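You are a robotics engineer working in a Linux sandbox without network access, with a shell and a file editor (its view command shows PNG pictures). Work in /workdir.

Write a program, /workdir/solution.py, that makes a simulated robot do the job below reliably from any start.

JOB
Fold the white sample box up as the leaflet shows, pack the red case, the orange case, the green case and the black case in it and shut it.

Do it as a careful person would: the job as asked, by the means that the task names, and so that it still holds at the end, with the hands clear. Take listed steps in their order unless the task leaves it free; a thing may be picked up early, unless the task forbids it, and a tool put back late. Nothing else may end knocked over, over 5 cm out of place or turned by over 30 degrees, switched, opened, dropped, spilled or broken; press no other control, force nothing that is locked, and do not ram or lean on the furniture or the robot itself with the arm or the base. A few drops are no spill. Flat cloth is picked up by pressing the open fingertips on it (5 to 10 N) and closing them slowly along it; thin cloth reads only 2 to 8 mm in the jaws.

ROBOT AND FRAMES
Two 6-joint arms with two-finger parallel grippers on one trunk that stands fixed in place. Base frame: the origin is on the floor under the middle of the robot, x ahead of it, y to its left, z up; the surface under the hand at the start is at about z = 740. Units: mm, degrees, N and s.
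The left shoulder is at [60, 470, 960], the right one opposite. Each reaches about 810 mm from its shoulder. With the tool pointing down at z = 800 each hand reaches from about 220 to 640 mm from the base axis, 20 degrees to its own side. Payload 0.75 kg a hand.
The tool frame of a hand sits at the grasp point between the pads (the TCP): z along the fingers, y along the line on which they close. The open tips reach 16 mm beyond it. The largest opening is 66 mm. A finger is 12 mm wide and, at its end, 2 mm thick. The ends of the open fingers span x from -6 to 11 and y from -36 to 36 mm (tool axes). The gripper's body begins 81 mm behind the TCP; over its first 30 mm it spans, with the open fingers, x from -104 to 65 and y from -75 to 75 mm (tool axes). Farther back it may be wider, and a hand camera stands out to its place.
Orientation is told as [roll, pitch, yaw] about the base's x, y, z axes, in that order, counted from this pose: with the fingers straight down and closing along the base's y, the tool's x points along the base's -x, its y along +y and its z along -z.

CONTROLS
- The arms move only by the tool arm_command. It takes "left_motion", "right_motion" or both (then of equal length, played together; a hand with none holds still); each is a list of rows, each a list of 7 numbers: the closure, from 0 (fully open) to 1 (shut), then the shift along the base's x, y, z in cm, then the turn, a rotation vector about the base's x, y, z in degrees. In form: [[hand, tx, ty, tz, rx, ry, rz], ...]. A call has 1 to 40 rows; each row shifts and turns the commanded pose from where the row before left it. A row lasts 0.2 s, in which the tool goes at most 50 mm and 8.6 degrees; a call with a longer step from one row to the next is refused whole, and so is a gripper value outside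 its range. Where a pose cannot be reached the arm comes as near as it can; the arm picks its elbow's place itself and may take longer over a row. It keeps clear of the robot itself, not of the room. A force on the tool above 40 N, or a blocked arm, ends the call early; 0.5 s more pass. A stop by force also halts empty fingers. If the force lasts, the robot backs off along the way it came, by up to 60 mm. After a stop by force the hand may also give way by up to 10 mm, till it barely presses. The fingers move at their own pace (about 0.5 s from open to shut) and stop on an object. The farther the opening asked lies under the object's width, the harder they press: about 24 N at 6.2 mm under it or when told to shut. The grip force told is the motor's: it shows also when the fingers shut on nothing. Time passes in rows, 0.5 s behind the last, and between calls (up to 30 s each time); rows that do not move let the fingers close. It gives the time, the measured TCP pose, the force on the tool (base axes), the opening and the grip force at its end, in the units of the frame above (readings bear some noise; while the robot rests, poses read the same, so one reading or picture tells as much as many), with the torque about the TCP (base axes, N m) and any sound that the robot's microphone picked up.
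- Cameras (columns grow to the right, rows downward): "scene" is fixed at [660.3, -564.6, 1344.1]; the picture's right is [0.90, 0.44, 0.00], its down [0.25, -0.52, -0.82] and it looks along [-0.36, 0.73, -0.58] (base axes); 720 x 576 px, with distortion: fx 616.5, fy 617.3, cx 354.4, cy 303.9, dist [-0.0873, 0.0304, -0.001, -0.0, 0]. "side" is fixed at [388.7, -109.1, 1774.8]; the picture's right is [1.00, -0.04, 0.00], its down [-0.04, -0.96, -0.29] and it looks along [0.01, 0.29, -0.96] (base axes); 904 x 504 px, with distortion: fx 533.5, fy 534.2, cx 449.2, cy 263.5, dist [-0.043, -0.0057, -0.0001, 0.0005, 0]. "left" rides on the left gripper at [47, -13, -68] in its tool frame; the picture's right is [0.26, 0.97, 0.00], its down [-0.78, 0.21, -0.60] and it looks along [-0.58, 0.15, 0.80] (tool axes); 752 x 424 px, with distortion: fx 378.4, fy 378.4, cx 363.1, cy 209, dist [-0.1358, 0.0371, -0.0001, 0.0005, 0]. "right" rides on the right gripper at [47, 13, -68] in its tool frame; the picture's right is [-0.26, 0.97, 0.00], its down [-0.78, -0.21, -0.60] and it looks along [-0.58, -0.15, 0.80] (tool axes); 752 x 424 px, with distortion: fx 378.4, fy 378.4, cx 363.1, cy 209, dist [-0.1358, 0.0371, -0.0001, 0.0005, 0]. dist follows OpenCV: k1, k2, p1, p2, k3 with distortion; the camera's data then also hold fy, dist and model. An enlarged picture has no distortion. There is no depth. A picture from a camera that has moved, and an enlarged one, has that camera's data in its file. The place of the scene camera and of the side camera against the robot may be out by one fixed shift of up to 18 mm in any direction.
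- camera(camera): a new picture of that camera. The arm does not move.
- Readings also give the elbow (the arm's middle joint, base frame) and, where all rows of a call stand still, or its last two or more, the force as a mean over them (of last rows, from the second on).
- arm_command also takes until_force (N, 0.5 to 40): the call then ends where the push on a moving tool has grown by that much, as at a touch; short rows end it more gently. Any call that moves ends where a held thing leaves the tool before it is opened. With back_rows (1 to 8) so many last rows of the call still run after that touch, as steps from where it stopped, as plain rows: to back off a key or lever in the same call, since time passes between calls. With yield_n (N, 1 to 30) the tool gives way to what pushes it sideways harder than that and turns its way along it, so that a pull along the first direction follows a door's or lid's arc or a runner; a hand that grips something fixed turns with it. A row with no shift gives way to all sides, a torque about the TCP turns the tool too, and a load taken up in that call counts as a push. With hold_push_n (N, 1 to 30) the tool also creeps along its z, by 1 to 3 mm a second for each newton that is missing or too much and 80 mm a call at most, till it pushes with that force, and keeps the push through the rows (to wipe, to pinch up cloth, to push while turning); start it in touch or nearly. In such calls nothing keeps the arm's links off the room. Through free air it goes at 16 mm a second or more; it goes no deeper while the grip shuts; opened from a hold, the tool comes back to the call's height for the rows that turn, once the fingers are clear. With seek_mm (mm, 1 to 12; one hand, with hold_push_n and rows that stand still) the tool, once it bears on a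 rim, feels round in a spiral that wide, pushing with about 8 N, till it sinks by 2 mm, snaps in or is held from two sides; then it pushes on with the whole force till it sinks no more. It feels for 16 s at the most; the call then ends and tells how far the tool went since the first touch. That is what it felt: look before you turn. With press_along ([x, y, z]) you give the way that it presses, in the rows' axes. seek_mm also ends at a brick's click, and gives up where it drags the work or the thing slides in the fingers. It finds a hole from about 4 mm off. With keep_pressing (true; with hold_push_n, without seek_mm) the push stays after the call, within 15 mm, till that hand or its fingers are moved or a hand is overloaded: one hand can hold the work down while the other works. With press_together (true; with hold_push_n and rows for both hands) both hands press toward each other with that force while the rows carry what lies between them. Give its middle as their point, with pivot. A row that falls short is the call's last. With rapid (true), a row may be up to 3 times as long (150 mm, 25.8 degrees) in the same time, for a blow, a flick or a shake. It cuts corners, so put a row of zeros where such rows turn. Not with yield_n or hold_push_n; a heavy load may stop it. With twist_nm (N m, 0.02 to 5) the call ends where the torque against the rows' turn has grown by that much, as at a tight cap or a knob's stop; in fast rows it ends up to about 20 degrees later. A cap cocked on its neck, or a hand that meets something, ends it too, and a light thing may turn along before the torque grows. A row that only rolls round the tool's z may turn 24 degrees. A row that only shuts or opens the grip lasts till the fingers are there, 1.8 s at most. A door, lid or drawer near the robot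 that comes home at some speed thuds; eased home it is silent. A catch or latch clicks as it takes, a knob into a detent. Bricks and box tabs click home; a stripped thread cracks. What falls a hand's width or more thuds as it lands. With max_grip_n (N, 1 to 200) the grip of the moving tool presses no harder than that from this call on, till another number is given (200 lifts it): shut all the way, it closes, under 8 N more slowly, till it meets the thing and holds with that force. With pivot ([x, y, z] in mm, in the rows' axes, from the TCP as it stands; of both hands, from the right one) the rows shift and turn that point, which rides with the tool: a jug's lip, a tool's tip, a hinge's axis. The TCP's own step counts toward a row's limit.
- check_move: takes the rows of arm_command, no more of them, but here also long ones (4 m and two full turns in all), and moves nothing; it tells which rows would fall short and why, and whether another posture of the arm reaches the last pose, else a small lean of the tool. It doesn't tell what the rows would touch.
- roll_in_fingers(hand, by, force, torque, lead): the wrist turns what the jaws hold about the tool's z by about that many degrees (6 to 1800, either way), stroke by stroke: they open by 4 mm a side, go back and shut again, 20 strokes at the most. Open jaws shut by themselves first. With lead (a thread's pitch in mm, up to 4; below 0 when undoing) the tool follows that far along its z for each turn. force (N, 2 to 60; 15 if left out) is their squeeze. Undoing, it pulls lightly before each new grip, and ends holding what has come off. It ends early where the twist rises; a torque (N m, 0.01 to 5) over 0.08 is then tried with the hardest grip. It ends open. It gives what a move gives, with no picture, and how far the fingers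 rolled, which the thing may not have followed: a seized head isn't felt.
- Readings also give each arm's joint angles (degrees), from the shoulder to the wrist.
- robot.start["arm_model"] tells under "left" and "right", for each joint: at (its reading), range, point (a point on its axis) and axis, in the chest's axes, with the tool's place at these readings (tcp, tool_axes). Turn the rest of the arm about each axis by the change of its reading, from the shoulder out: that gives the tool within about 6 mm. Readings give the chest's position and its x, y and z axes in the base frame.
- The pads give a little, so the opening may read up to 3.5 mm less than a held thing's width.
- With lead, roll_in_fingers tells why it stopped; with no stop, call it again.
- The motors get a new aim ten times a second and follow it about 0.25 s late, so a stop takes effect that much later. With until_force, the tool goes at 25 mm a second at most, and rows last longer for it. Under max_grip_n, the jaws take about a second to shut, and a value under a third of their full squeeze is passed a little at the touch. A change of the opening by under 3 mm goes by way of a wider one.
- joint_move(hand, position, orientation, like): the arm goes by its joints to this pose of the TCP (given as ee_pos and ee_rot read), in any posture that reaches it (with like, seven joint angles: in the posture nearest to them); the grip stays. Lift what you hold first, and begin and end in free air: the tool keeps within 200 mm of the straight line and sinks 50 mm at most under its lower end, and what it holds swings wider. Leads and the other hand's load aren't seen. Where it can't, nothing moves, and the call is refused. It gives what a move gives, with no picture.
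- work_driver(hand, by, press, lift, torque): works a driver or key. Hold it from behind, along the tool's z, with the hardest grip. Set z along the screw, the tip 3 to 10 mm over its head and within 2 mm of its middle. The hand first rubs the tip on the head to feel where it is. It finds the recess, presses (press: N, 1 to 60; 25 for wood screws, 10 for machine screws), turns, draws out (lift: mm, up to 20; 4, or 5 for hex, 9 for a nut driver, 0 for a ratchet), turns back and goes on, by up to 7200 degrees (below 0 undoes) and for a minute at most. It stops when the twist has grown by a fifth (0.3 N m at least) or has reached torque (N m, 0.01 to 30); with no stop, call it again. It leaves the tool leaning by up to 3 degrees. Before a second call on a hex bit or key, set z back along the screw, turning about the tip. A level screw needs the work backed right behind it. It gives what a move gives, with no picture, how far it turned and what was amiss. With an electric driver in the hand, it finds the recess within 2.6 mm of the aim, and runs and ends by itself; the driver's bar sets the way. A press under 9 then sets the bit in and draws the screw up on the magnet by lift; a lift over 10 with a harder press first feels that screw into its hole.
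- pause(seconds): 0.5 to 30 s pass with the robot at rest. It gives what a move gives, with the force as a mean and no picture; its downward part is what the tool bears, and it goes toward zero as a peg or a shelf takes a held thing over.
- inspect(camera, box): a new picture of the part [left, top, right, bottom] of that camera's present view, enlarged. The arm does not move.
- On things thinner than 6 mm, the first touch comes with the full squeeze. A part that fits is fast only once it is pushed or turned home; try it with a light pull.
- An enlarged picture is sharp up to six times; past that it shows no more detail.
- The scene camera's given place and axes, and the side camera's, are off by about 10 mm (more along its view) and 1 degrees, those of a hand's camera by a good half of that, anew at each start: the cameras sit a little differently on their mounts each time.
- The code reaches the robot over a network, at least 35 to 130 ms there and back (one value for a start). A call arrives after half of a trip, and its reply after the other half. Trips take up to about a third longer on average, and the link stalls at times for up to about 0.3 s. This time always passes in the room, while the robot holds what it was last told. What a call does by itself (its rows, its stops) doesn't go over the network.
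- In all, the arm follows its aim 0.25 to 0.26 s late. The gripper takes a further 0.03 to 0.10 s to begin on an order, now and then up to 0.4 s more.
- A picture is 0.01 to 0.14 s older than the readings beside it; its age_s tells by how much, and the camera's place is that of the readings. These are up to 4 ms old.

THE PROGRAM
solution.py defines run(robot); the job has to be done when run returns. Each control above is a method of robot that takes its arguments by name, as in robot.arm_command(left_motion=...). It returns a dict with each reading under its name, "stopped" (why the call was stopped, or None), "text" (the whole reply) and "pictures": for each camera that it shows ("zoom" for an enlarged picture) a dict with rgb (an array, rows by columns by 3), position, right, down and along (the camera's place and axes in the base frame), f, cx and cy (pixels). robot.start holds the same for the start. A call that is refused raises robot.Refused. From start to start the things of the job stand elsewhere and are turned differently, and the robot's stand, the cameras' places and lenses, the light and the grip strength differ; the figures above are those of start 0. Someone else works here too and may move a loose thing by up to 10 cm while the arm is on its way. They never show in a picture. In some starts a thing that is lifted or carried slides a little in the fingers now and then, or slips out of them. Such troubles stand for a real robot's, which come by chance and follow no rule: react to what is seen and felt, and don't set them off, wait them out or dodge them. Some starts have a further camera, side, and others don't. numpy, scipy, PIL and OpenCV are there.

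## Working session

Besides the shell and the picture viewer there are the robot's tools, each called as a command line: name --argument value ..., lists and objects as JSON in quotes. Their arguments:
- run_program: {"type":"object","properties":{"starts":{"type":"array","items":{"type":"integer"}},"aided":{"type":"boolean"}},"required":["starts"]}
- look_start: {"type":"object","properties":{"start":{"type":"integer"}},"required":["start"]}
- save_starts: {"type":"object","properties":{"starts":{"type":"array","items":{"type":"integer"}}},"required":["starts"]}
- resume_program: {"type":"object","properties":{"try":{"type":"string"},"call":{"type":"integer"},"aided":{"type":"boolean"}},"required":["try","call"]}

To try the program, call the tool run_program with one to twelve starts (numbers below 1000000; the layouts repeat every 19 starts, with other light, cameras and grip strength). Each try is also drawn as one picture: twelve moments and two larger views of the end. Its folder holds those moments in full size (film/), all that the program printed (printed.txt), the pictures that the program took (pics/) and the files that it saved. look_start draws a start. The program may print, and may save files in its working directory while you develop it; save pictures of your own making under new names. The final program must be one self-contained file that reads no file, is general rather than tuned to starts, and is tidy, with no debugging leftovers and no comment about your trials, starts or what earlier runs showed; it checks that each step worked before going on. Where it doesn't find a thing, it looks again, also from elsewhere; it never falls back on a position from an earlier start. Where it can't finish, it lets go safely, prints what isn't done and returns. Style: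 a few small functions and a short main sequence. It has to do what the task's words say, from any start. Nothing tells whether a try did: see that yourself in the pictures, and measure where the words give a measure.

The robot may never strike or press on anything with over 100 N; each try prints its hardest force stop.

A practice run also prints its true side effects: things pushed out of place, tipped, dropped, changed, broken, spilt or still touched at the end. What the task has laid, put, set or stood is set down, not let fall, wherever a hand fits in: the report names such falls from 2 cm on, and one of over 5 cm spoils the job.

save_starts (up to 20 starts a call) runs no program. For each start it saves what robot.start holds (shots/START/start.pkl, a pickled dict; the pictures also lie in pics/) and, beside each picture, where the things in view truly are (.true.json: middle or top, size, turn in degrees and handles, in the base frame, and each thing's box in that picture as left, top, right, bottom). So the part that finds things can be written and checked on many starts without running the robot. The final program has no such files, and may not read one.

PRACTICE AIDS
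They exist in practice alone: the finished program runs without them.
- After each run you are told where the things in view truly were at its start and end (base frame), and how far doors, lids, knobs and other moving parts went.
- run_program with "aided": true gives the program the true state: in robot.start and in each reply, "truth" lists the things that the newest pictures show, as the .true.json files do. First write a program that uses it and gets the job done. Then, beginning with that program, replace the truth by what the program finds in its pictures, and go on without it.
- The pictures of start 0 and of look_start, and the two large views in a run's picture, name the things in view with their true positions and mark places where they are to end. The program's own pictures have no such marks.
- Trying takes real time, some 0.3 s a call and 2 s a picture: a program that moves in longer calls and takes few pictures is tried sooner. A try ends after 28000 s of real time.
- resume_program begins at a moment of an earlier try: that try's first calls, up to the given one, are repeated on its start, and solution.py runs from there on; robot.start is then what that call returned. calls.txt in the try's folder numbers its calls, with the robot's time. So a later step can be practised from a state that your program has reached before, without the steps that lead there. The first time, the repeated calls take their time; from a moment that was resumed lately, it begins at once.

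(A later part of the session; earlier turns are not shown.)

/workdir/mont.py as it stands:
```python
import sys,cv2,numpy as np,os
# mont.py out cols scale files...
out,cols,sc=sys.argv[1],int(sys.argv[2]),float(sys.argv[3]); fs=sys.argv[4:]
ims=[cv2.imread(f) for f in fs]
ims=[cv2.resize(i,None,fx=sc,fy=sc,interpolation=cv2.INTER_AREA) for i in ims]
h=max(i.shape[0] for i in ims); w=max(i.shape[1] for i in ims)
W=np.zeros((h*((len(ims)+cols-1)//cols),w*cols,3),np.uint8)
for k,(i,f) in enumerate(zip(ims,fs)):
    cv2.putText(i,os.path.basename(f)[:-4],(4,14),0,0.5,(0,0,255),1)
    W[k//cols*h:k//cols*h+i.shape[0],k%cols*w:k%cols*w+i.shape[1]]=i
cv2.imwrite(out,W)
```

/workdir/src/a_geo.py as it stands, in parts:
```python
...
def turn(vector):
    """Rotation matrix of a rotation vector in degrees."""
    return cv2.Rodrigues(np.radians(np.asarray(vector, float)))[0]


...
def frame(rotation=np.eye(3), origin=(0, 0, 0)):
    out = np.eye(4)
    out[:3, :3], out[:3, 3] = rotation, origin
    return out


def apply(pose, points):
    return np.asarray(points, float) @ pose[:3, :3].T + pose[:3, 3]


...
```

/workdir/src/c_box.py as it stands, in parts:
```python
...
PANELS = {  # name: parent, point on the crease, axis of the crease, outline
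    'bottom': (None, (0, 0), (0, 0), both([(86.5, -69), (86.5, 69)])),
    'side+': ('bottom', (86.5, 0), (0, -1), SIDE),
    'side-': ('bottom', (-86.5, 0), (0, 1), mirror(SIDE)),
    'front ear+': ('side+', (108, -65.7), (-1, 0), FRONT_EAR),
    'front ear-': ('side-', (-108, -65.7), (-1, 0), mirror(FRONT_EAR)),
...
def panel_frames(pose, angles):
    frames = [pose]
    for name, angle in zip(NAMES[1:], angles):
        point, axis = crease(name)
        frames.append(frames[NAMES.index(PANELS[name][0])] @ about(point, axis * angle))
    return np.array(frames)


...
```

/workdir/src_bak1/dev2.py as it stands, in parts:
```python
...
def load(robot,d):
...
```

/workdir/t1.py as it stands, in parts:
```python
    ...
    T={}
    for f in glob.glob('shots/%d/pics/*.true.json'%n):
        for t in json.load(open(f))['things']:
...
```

```bash
cd /workdir; python3 mont.py v/m.png 3 0.75 runs/061_start18/dbg/220_zp2.jpg runs/061_start18/dbg/224_zp6.jpg runs/059_start18/dbg/265_zp2.jpg $(ls runs/063_start10/dbg/*zp1[146].jpg | tail -3); sed -e 's/T([^)]*)//' runs/061_start18/log.txt | awk 'NR>=28 && NR<=58' | sed -e 's/\] look.*|/]/' | cut -c1-130
```

```text
[126 283s] LOST
[128 283s]  s+=72 s-=75 fe+=67 fe-=70 be+=69 be-=67
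[136 303s]    !! stopped in row 9 (left hand): the held thing left the tool; the commanded pose is now the measured one
[139 306s]  s+=72 s-=75 fe+=67 fe-=69 be+=69 be-=67 rim=10 in=-1
[149 328s]  s+=72 s-=75 fe+=67 fe-=69 be+=69 be-=67 rim=26 in=-1
[157 346s]  s+=72 s-=75 fe+=67 fe-=69 be+=69 be-=67 rim=43 in=1
[164 363s]  s+=71 s-=75 fe+=68 fe-=70 be+=69 be-=67 rim=78 in=2
[168 377s]   sweep 24.5 0.9 19.0 d -51
[172 392s]  s+=70 s-=74 fe+=68 fe-=69 be+=69 be-=67 F=1 rim=94 in=2
[172 392s] DONE crease  s+=70 s-=74 fe+=68 fe-=69 be+=69 be-=67 F=1 rim=94 in=2
[179 408s]    !! stopped in row 15 (left hand): the held thing left the tool; the commanded pose is now the measured one
[182 412s]  s+=70 s-=74 fe+=68 fe-=70 be+=68 be-=67 F=27 rim=95
[184 417s]  s+=70 s-=74 fe+=68 fe-=70 be+=68 be-=67 F=27 rim=95
[184 417s] drag [ 23.8 -42. ]
[191 430s]  s+=70 s-=74 fe+=68 fe-=69 be+=68 be-=67 F=26 rim=94
[196 442s]    !! stopped in row 20 (left hand): the held thing left the tool; the commanded pose is now the measured one
[199 446s]  s+=74 s-=77 fe+=71 fe-=74 be+=68 be-=66 F=45 rim=77
[201 450s]  s+=74 s-=77 fe+=71 fe-=74 be+=68 be-=66 F=45 rim=77
[208 482s]  s+=70 s-=70 fe+=87 fe-=87 be+=68 be-=66 F=60 rim=77 in=-1
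[208 482s] DONE front  s+=70 s-=70 fe+=87 fe-=87 be+=68 be-=66 F=60 rim=77 in=-1
[208 482s] drag [-17.9   4.9]
[215 493s]  s+=70 s-=70 fe+=86 fe-=86 be+=68 be-=66 F=55 rim=77 in=-1
[215 493s] est [69.9 70.5 66.7 74.5 67.3 66.3 54.  83.6 -6.  -0.1 -0.1  0.   0.1  0. ]
[219 500s] p2 left tip [  2.6 -74.2  38.9] dir [ -1.6  42.3 -90.6] goalerr [  2.6   3.8 -12.6] f [ 12.8 -13.    4.1] w 41.0 1.7
[220 500s] snap p2  s+=77 s-=78 fe+=110 fe-=109 be+=68 be-=66 F=62 rim=99 in=1
[221 502s] p4 left tip [  1.7 -62.8  35.7] dir [ -0.5  34.6 -93.8] goalerr [ 1.7  1.6 -3.7] f [ 10.1 -12.3  10.8] w 39.5 1.3
[222 502s] snap p4  s+=87 s-=87 fe+=131 fe-=129 be+=68 be-=66 F=74 rim=100 in=2
[223 503s] p6 left tip [  2.3 -60.8  37.6] dir [  0.4  20.7 -97.8] goalerr [ 2.3 -1.   9. ] f [ 3.2 -4.8 27.5] w 36.3 8.7
[224 503s] snap p6  s+=89 s-=89 fe+=133 fe-=131 be+=68 be-=66 F=76 rim=99 in=4
[225 505s]    !! stopped in row 6 (left hand): the force on the tool passed its limit at 49 N (the readings are from after the sto
[225 505s] STAGE FAILED roll }') <run_path>.Failed: the left arm was stopped in row 6 (left hand): the force on the tool passed it
```

View /workdir/v/m.png

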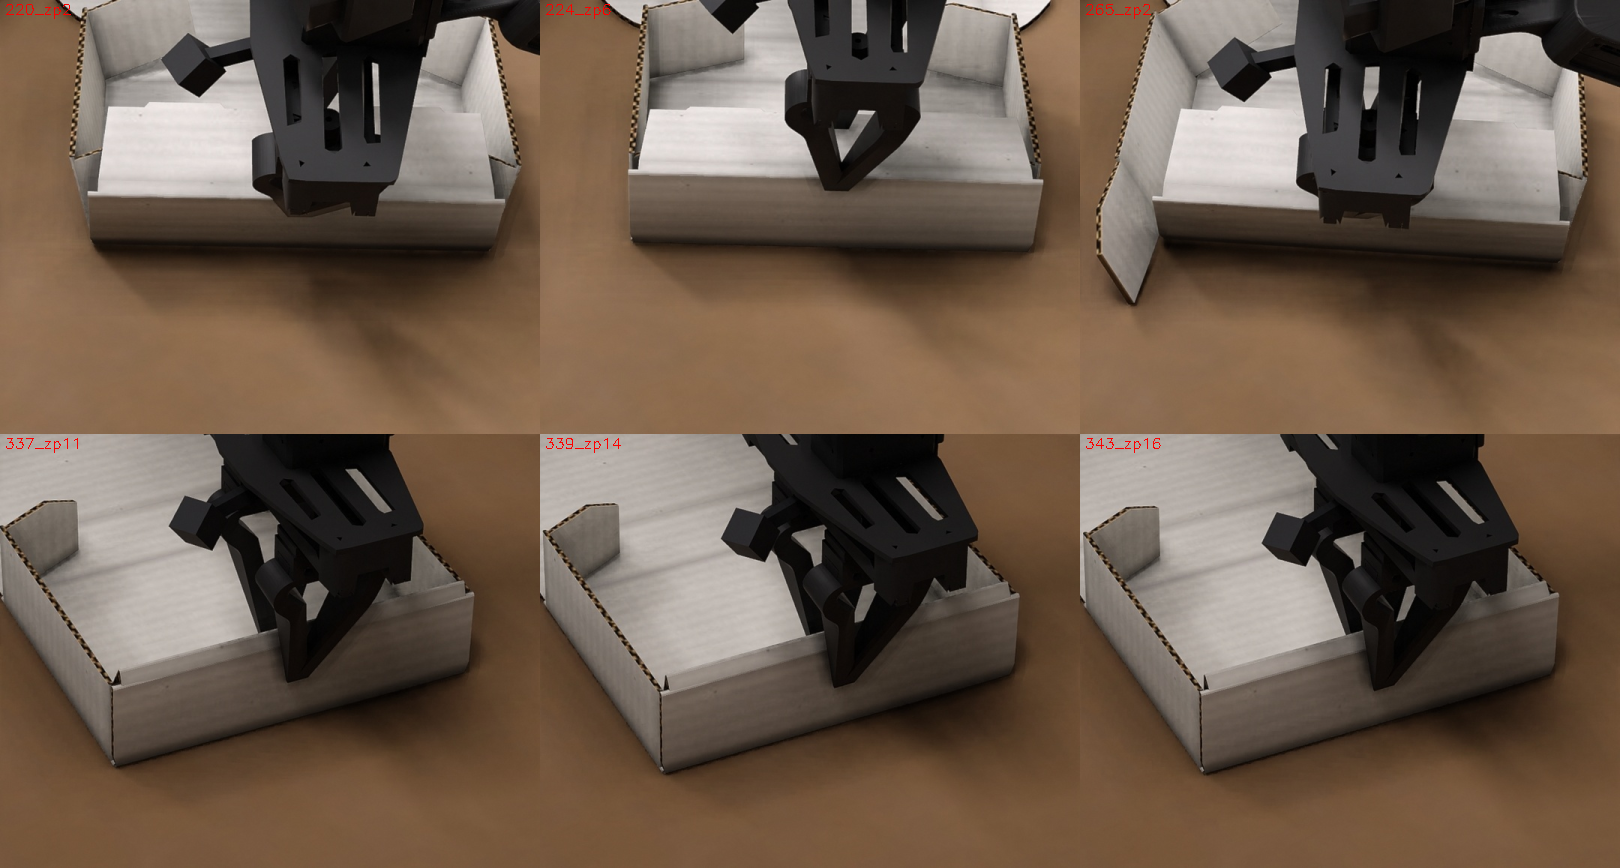

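```bash
cd /workdir; for s in 10 2 18; do python3 lg.py 063_start$s '^p5' | grep -E 'p14' | sed -e 's/ err \[[^]]*\]//g' | cut -c1-1100; done
```

```text
276/570 p5 tip [2.3 -52.2 41.] f [14. -12. -5.] w 39.9 0.5; snap p5 F=82 rim=3 in=108 P=383,239,32; p7 tip [3. -50.3 36.6] f [3. -3. 4.] w 40.5 11.2; snap p7 F=71 in=101 P=378,248,31; p9 tip [4.2 -52.1 32.8] f [3. -4. 10.] w 39.7 26.9; snap p9 F=64 in=110 P=377,253,31; p11 tip [6.1 -59.3 31.8] f [-13. 12. 13.] w 39.5 26.0; snap p11 in=113 P=380,247,33; p14 tip [6.9 -67.9 28.4] f [-15. 14. 19.] w 39.6 25.2; snap p14 t7 s+=90 s-=90 in=120 P=383,244,33; p15 tip [7. -68.5 28.4] f [-12. 11. 18.] w 39.6 25.7; snap p15 t7 P=384,243,33; p16 tip [7.2 -72.3 25.7] f [0. 0. 27.] w 38.2 29.0; snap p16 t11 bk=-6; r tip [13.2 -51.4 81.3] f [-1. -0. -9.] w 54.2 0.1; snap r s+=83 in=89; le.85 fe-~97
307/604 p5 tip [3.2 -58.5 50.8] f [16. -13. -5.] w 39.9 0.1; snap p5 F=72 in=102 P=382,223,34; p7 tip [3.2 -54.7 43.6] f [4. -4. 6.] w 37.9 1.2; snap p7 F=75 in=111 P=381,223,34; p9 tip [3.5 -54.6 35.4] f [2. -2. 10.] w 27.9 0.0; snap p9 s+=89 F=82 in=125 P=382,224,34; p11 tip [5.4 -60.2 26.6] f [-10. 8. 7.] w 23.4 1.6; snap p11 fe+=90 fe-=90 F=90 rim=6 in=138 P=390,217,33; p14 tip [6.8 -69.5 25.2] f [-15. 14. 15.] w 15.5 29.0; snap p14 rim=17 P=393,211,35; p15 tip [6.7 -70.2 25.5] f [-8. 8. 13.] w 14.0 28.6; snap p15 rim=24 in=135; p16 tip [6.9 -71. 24.5] f [8. -5. 30.] w 12.4 26.8; snap p16 rim=32 in=132; r tip [12.5 -62.9 90.] f [-0. -0. -9.] w 29.2 3.7; snap r t3 rim=19 in=124 P=399,215,35; le.88 in~82 rim~19 fe+~81 s+=83 fe+=86 fe-=87 F=62 rim=13 in=89 P=400,214,35
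330/629 p5 tip [1.2 -53.4 41.5] f [14. -12. -5.] w 42.0 0.1; snap p5 fe+=90 F=76 in=100 P=396,221,35; p7 tip [2.9 -55.1 38.2] f [-0. 0. 8.] w 35.9 0.6; snap p7 s+=87 in=107 P=397,222,35; p9 tip [3. -56.7 33.8] f [-13. 10. 12.] w 28.4 1.2; snap p9 F=82 rim=16 in=115 P=398,221,35; p11 tip [4.3 -59.5 23.] f [-12. 10. 8.] w 22.9 1.6; snap p11 fe-=90 F=89 rim=19 in=128 P=404,217,34; p14 tip [5.3 -66.7 21.3] f [-14. 12. 11.] w 14.7 20.0; snap p14 t1 rim=30 in=132 P=406,214,35; p15 tip [5.7 -67. 20.9] f [-12. 12. 10.] w 14.0 18.0; snap p15 rim=33; p16 tip [5.8 -68.3 19.8] f [4. -2. 25.] w 11.6 28.0; snap p16 rim=41 in=129; r tip [9.2 -63.9 85.6] f [8. -7. -0.] w 28.5 9.1; snap r t8 rim=14 P=410,215,35; le.90 in~83 s+=83 fe+=86 fe-=87 F=62 in=89 P=409,216,35
331/710 p5 tip [-8.7 -70.4 54.9] f [12. -10. 0.] w 35.7 0.1; snap p5 fe+=90 fe-=94 F=69 in=96 P=375,211,71; p7 tip [-8.6 -54.8 47.9] f [10. -9. 6.] w 40.1 0.9; snap p7 s+=78 s-=77 fe+=116 fe-=121 F=87; p9 tip [-9.3 -56.3 46.6] f [-3. 1. 20.] w 33.4 6.6; snap p9 s-=80 fe+=120 fe-=125 P=380,209,71; p11 tip [-13.3 -68.6 45.6] f [-13. 10. 22.] w 28.0 14.0; snap p11 s+=83 s-=84 fe+=124 fe-=130 F=93 P=390,201,70; p14 tip [-13.9 -88. 47.2] f [-11. 4. 25.] w 9.6 0.1; snap p14 t1 fe+=86 fe-=101 F=73 rim=4 in=107 P=390,202,69; p15 tip [-13.4 -88.6 45.8] f [-10. 4. 23.] w 0.0 23.9; snap p15 t7 fe-=95 P=391,202,69; FAIL force r2; sc.73 fe-~66 s-=80 fe+=83 fe-=81 F=56 in=90 P=384,206,69; le.76 fe-~66
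352/729 p5 tip [-1.2 -61.9 46.1] f [14. -9. -2.] w 37.8 0.1; snap p5 fe+=87 fe-=103 F=77 in=104 P=381,207,69; p7 tip [-1. -55.6 40.3] f [-4. 4. 5.] w 39.0 0.5; snap p7 s-=86 fe-=99 F=82 in=110 P=380,207,69; p9 tip [-2.1 -56.9 34.9] f [4. -1. 7.] w 28.0 0.1; snap p9 fe-=89 F=87 in=121 P=382,206,69; p11 tip [-4.1 -63.6 28.] f [-10. 8. 7.] w 25.4 0.7; snap p11 s+=86 fe+=90 F=90 in=131 P=388,201,70; p14 tip [-4.4 -74.3 27.6] f [-16. 10. 14.] w 16.5 20.5; snap p14 rim=18 P=396,198,70; p15 tip [-4.1 -75.5 27.6] f [-11. 5. 15.] w 14.0 32.6; snap p15 rim=27; p16 tip [-3.8 -76.9 26.6] f [5. -6. 28.] w 11.5 29.4; snap p16 rim=38 in=128; r tip [0.9 -74.1 83.7] f [-1. 0. -8.] w 28.2 8.8; snap r t4 rim=21 in=122 bk=-9 P=402,196,70; sc.11 in~90 rim~90 fe-~66 fe+~78 s+~69 bk~-0 t4; le.84 in~85 rim~22 fe-~66 fe+~95 s+=83 s-=80 fe+=83 fe-=81 F=56 rim=15 in=90 P=408,196,70
376/755 p5 tip [1.9 -51.8 34.8] f [12. -8. -4.] w 42.3 0.5; snap p5 s-=83 fe+=88 fe-=88 F=81 rim=18 in=97 P=404,197,70; p7 tip [0.1 -54.4 34.4] f [-0. 1. 7.] w 39.5 19.9; snap p7 rim=3 in=112 P=406,194,71; p9 tip [-2.2 -62.2 33.8] f [-3. 3. 7.] w 39.2 31.1; snap p9 F=84 in=115 P=413,189,71; p11 tip [-3.3 -67.3 32.9] f [-12. 10. 15.] w 38.8 30.4; snap p11 t4 in=119 P=415,187,71; p14 tip [0.6 -70.6 16.] f [-6. 4. 5.] w 15.8 16.2; snap p14 s+=89 s-=89 F=91 rim=33 in=131 P=415,191,71; p15 tip [0.9 -70.9 16.] f [-6. 5. 5.] w 11.9 27.2; snap p15 rim=43 in=127 P=414,192,70; p16 tip [0.6 -71.9 15.7] f [3. -1. 19.] w 9.8 21.2; snap p16 rim=51 in=124; r tip [6.7 -73.6 79.6] f [-0. 1. -9.] w 26.2 4.7; snap r t3 F=88 rim=29 in=120 P=425,193,71; sc.14 in~90 rim~90 fe+~95 fe-~69 s+~94 bk~-0 t3; le.89 fe-~66 fe+~95 s+=83 s-=81 fe+=83 fe-=81 F=56 rim=21 in=89 P=431,192,70
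408/790 p5 tip [0.2 -53.6 37.2] f [6. -5. -0.] w 42.6 0.1; snap p5 s-=85 fe+=88 fe-=88 F=79 rim=24 in=95 P=385,204,72; p7 tip [-0.4 -55.8 36.6] f [5. -4. 9.] w 41.0 32.0; snap p7 fe+=85 fe-=85 F=65 rim=20 P=378,206,72; p9 tip [-2.7 -62.5 36.1] f [-12. 11. 11.] w 41.3 31.8; snap p9 P=384,201,72; p11 tip [-3.9 -67.6 35.6] f [-14. 8. 19.] w 41.3 32.4; snap p11 t1 s+=86 P=387,199,72; p14 tip [-4.4 -76.4 34.6] f [-16. 10. 20.] w 41.3 31.7; snap p14 t4 in=99 P=394,196,72; p15 tip [-4.3 -77.5 34.3] f [-11. 6. 19.] w 41.3 32.4; snap p15 t4 P=395,196,72; p16 tip [-4.3 -79.4 33.] f [7. -6. 35.] w 41.3 32.2; snap p16 t7 s+=89 s-=89 fe+=88 fe-=88 in=103 bk=-3 P=396,196,72; r tip [-0.2 -78.4 83.] f [-2. 0. -7.] w 57.0 0.1; snap r s+=83 s-=80 fe+=83 fe-=81 F=56 in=90 P=386,199,72; le.86 in~77 rim~35 fe+~94 fe-~68
325/628 p5 tip [2.2 -76.7 64.1] f [15. -12. -4.] w 35.7 0.1; snap p5 in=88 P=398,235,31; p7 tip [1.7 -59.9 57.8] f [12. -10. 1.] w 39.6 0.2; snap p7 fe+=84 fe-=87 F=64 in=96 P=395,239,31; p9 tip [2.2 -62.1 57.5] f [-13. 7. 26.] w 33.2 1.1; snap p9 fe-=80 F=58 in=99; p11 tip [3.4 -76. 55.7] f [-12. 4. 27.] w 23.8 0.1; snap p11 t14 s-=75 fe+=81 fe-=77 F=54 P=397,237,31; p14 tip [1.4 -67.5 14.8] f [-12. 9. 5.] w 9.6 0.1; snap p14 s+=79 fe+=74 fe-=69 F=40 in=86 P=381,277,28; p15 tip [2.2 -69.5 14.5] f [-13. 10. 4.] w 0.0 23.0; snap p15; p16 tip [-1.4 -62.1 -0.6] f [4. -2. 4.] w 0.0 22.5; snap p16 P=378,281,28; r tip [-2.8 -61.1 92.7] f [-2. 2. -7.] w 15.9 0.0; snap r P=371,291,28; si.22 rim~19 F~76 fe+~67; sc.15 rim~90 F~90 fe+~67; le.46 rim~19 F~79 fe+~67; si.78 fe-~77 fe+~67; le.92 fe-~77
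374/699 p5 tip [-2.2 -70.3 57.2] f [14. -11. -4.] w 36.5 0.3; snap p5 F=52 in=78 P=387,241,31; p7 tip [-0.7 -57.6 48.6] f [9. -9. -3.] w 39.2 0.1; snap p7 in=98 P=384,249,31; p9 tip [0.4 -62.4 43.9] f [-1. -2. 13.] w 31.0 2.0; snap p9 t1 fe+=73 fe-=71 F=46 in=102 P=382,253,31; p11 tip [-0.2 -59.3 25.5] f [-8. 6. 4.] w 24.0 0.0; snap p11 s-=79 fe-=67 F=30 in=92 P=366,280,31; p14 tip [1. -67.4 16.3] f [-12. 10. 6.] w 12.8 15.7; snap p14 s-=76 rim=7 in=74 P=368,278,31; p15 tip [1.1 -68.6 16.3] f [-5. 4. 9.] w 12.0 29.9; snap p15 t1 rim=11 in=70; p16 tip [0.8 -69.3 11.6] f [5. -3. 15.] w 11.4 30.3; snap p16 t1 F=22 rim=32 in=58 P=366,279,31; r tip [-7.9 -52. 88.5] f [-2. 0. -8.] w 27.2 0.0; snap r F=30 rim=14 in=69 P=360,289,28; si.35 in~80 rim~-4 F~51 fe-~76 s+~80; le.38 in~82 fe-~63 rim~19 F~44; si.74 in~82 fe-~75 rim~-1 s+~80; le.87 in~83 rim~1
448/821 p5 tip [4.2 -65.2 52.3] f [13. -12. -2.] w 37.4 0.1; snap p5 fe+=86 fe-=88 F=64 in=85 P=379,250,30; p7 tip [4.6 -54.6 48.1] f [4. -3. 12.] w 40.5 1.3; snap p7 s+=78 fe+=102 fe-=104 F=75 in=88 P=379,251,30; p9 tip [5.1 -58. 42.2] f [2. -4. 15.] w 30.1 1.0; snap p9 s+=88 s-=88 fe+=87 fe-=88 F=64 rim=20 in=101; p11 tip [6.1 -68.6 41.9] f [-11. 11. 21.] w 23.1 2.1; snap p11 t14 bk=-10 P=380,249,29; p14 tip [2.7 -73.3 19.7] f [-7. 7. 4.] w 9.5 0.0; snap p14 t32 s+=83 s-=84 fe+=79 fe-=80 F=40 rim=17 in=96 P=371,267,28; p15 tip [2.1 -72.5 18.8] f [-5. 4. 4.] w 0.1 23.2; snap p15 t17 in=86 P=368,277,29; p16 tip [-3.3 -58.5 1.6] f [4. -2. 4.] w 0.1 23.7; snap p16 s-=81 fe-=77 P=366,298,22; r tip [-7.5 -52.2 86.1] f [-1. 2. -9.] w 16.3 0.0; snap r F=43 P=361,307,21; si.34 rim~91 F~90 fe-~84; le.15 rim~90 fe-~69 F~90 s-~75; si.76 in~81 rim~38 F~36; le.82 in~77 rim~34 fe+~91; CHEAT ['rim']; le.75 fe+~91
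505/902 p5 tip [6.5 -63.6 59.2] f [13. -11. -5.] w 39.0 0.1; snap p5 in=81 P=385,244,30; p7 tip [6.8 -56.4 47.4] f [5. -4. 10.] w 41.0 0.8; snap p7 P=385,245,30; p9 tip [7.1 -61.8 46.2] f [-1. -4. 17.] w 30.9 2.1; snap p9 fe+=81 fe-=80 P=384,247,30; p11 tip [1.8 -61.4 26.1] f [-10. 8. 5.] w 23.2 0.1; snap p11 t1 s-=75 fe+=77 fe-=70 F=24 rim=17 in=94 bk=-1 P=369,273,28; p14 tip [0.9 -69. 16.4] f [-11. 10. 4.] w 8.7 0.3; snap p14 t1 F=21 rim=11 in=74 P=364,278,29; p15 tip [0.7 -69.5 16.3] f [-8. 7. 4.] w 2.9 30.1; snap p15 t1 in=65 P=363,279,29; p16 tip [-2. -62.6 2.9] f [5. -4. 7.] w 2.6 30.4; snap p16 t4 F=8 rim=20 in=71 P=356,287,29; r tip [-2.1 -62.5 96.6] f [-1. 1. -8.] w 18.7 0.0; snap r F=23 rim=14 P=360,280,29; si.38 in~93 rim~93 F~90 fe+~87 fe-~80; le.38 in~82 fe-~83 rim~-1 F~45 fe+~100 s-~68; si.75 in~81 fe-~75 rim~-2 fe+~87; le.77 in~83 fe-~75 rim~1
```

```bash
cd /workdir; cat lib.py; ls shots/0 shots/0/pics; python3 - <<'E'
import json,glob
d=json.load(open(glob.glob('shots/0/pics/*scene*.true.json')[0]))
d=d if isinstance(d,list) else d.get('things',d)
for t in d:
    if not t['name'].startswith('white sample box:') and len(t['name'])<24: print(json.dumps(t)[:260])
E
```

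```text
import sys,os,pickle,numpy as np,cv2,glob
src=''.join(open(f).read() for f in sorted(glob.glob('/workdir/src/[a-k]_*.py'))+['/workdir/src/dev.py'])
exec(compile(src,'src','exec'))
class R0:
    def __init__(s,n): s.start=pickle.load(open('/workdir/shots/%d/start.pkl'%n,'rb'))
def world(n=18,x=410,y=215,yaw=35,**ang):
    w=World(R0(n)); w.place(x,y,yaw,1,1); return w
def qs(a,path):
    Q=np.array([a.joints_for(p[0]) for st in path for p in st[1]]); return Q.min(0),Q.max(0)
shots/0:
pics
start.pkl

shots/0/pics:
000_left.json
000_left.png
000_left.true.json
000_right.json
000_right.png
000_right.true.json
000_scene.json
000_scene.png
000_scene.true.json
000_side.json
000_side.png
000_side.true.json
{"name": "white sample box", "centre": [357.0, 299.0, 741.0], "size": [173.0, 138.0, 3.0], "yaw": 34.0, "tilt": 0, "foot_top_z": [740.0, 743.0], "box": [354, 270, 468, 321]}
{"name": "case", "centre": [430.0, -50.0, 748.0], "size": [46.0, 46.0, 17.0], "yaw": 120.0, "tilt": 0, "foot_top_z": [740.0, 757.0], "box": [346, 419, 383, 455]}
{"name": "white sample box inside", "top": [356.0, 301.0, 743.0], "size": [146.0, 101.0], "yaw": 34.0}
{"name": "case", "centre": [616.0, 78.0, 748.0], "size": [46.0, 46.0, 17.0], "yaw": -78.0, "tilt": 0, "foot_top_z": [740.0, 757.0], "box": [509, 398, 546, 435]}
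{"name": "case", "centre": [488.0, -157.0, 748.0], "size": [46.0, 46.0, 17.0], "yaw": 27.0, "tilt": 0, "foot_top_z": [740.0, 757.0], "box": [351, 493, 393, 535]}
{"name": "case", "centre": [350.0, 34.0, 748.0], "size": [46.0, 46.0, 17.0], "yaw": 108.0, "tilt": 0, "foot_top_z": [740.0, 757.0], "box": [320, 365, 356, 396]}
{"name": "box leaflet", "centre": [552.0, 486.0, 873.0], "size": [420.0, 193.0, 265.0], "yaw": -47.0, "tilt": 0, "foot_top_z": [740.0, 1005.0], "box": [447, 95, 683, 344]}
```

```bash
cd /workdir; cat > t6.py <<'E'
from lib import *
import json
def things(n):
    out={}
    for f in glob.glob('shots/%d/pics/*.true.json'%n):
        d=json.load(open(f)); d=d if isinstance(d,list) else d.get('things',d)
        for t in d:
            if 'centre' in t and not t['name'].startswith('white sample box ') and not t['name'].startswith('white sample box:'): out[(t['name'],tuple(t['centre']))]=t
    return list(out.values())
def blank(x,y,yaw):
    F=panel_frames(frame(turn(Z*yaw),(x,y,0)),np.zeros(14))
    return [apply(p,np.c_[o,np.zeros(len(o))])[:,:2] for p,(*_,o) in zip(F,PANELS.values())]
def rect(t):
    return apply(frame(turn(Z*t['yaw']),t['centre']),np.array([(1,1,0),(1,-1,0),(-1,-1,0),(-1,1,0)])*np.array(t['size'])/2)[:,:2]
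if __name__=='__main__':
    ims=[]
    for n in range(19):
        im=np.full((250,380,3),255,'u1'); P=lambda p:np.c_[190-np.array(p)[:,1]/4,235-np.array(p)[:,0]/4].astype('i4')
        for v in range(-600,601,200): cv2.polylines(im,[P([(0,v),(900,v)])],0,(225,225,225)); cv2.polylines(im,[P([(v+200,-700),(v+200,700)])],0,(225,225,225))
        for s in (1,-1): cv2.circle(im,tuple(P([(60,470*s)])[0].tolist()),590//4,(255,200,200))
        for t in things(n):
            if t['name']=='white sample box':
                for o in blank(*t['centre'][:2],t['yaw']): cv2.polylines(im,[P(o)],1,(0,0,0))
            else: cv2.polylines(im,[P(rect(t))],1,(0,0,255) if t['name']=='case' else (0,160,0),2)
        cv2.putText(im,str(n),(5,20),0,.7,(0,0,0),2); ims.append(im)
    ims.append(ims[0]*0+255)
    cv2.imwrite('v/m.png',np.vstack([np.hstack(ims[i:i+4]) for i in range(0,20,4)]))
E
python3 t6.py
```

```text
(no output)
```

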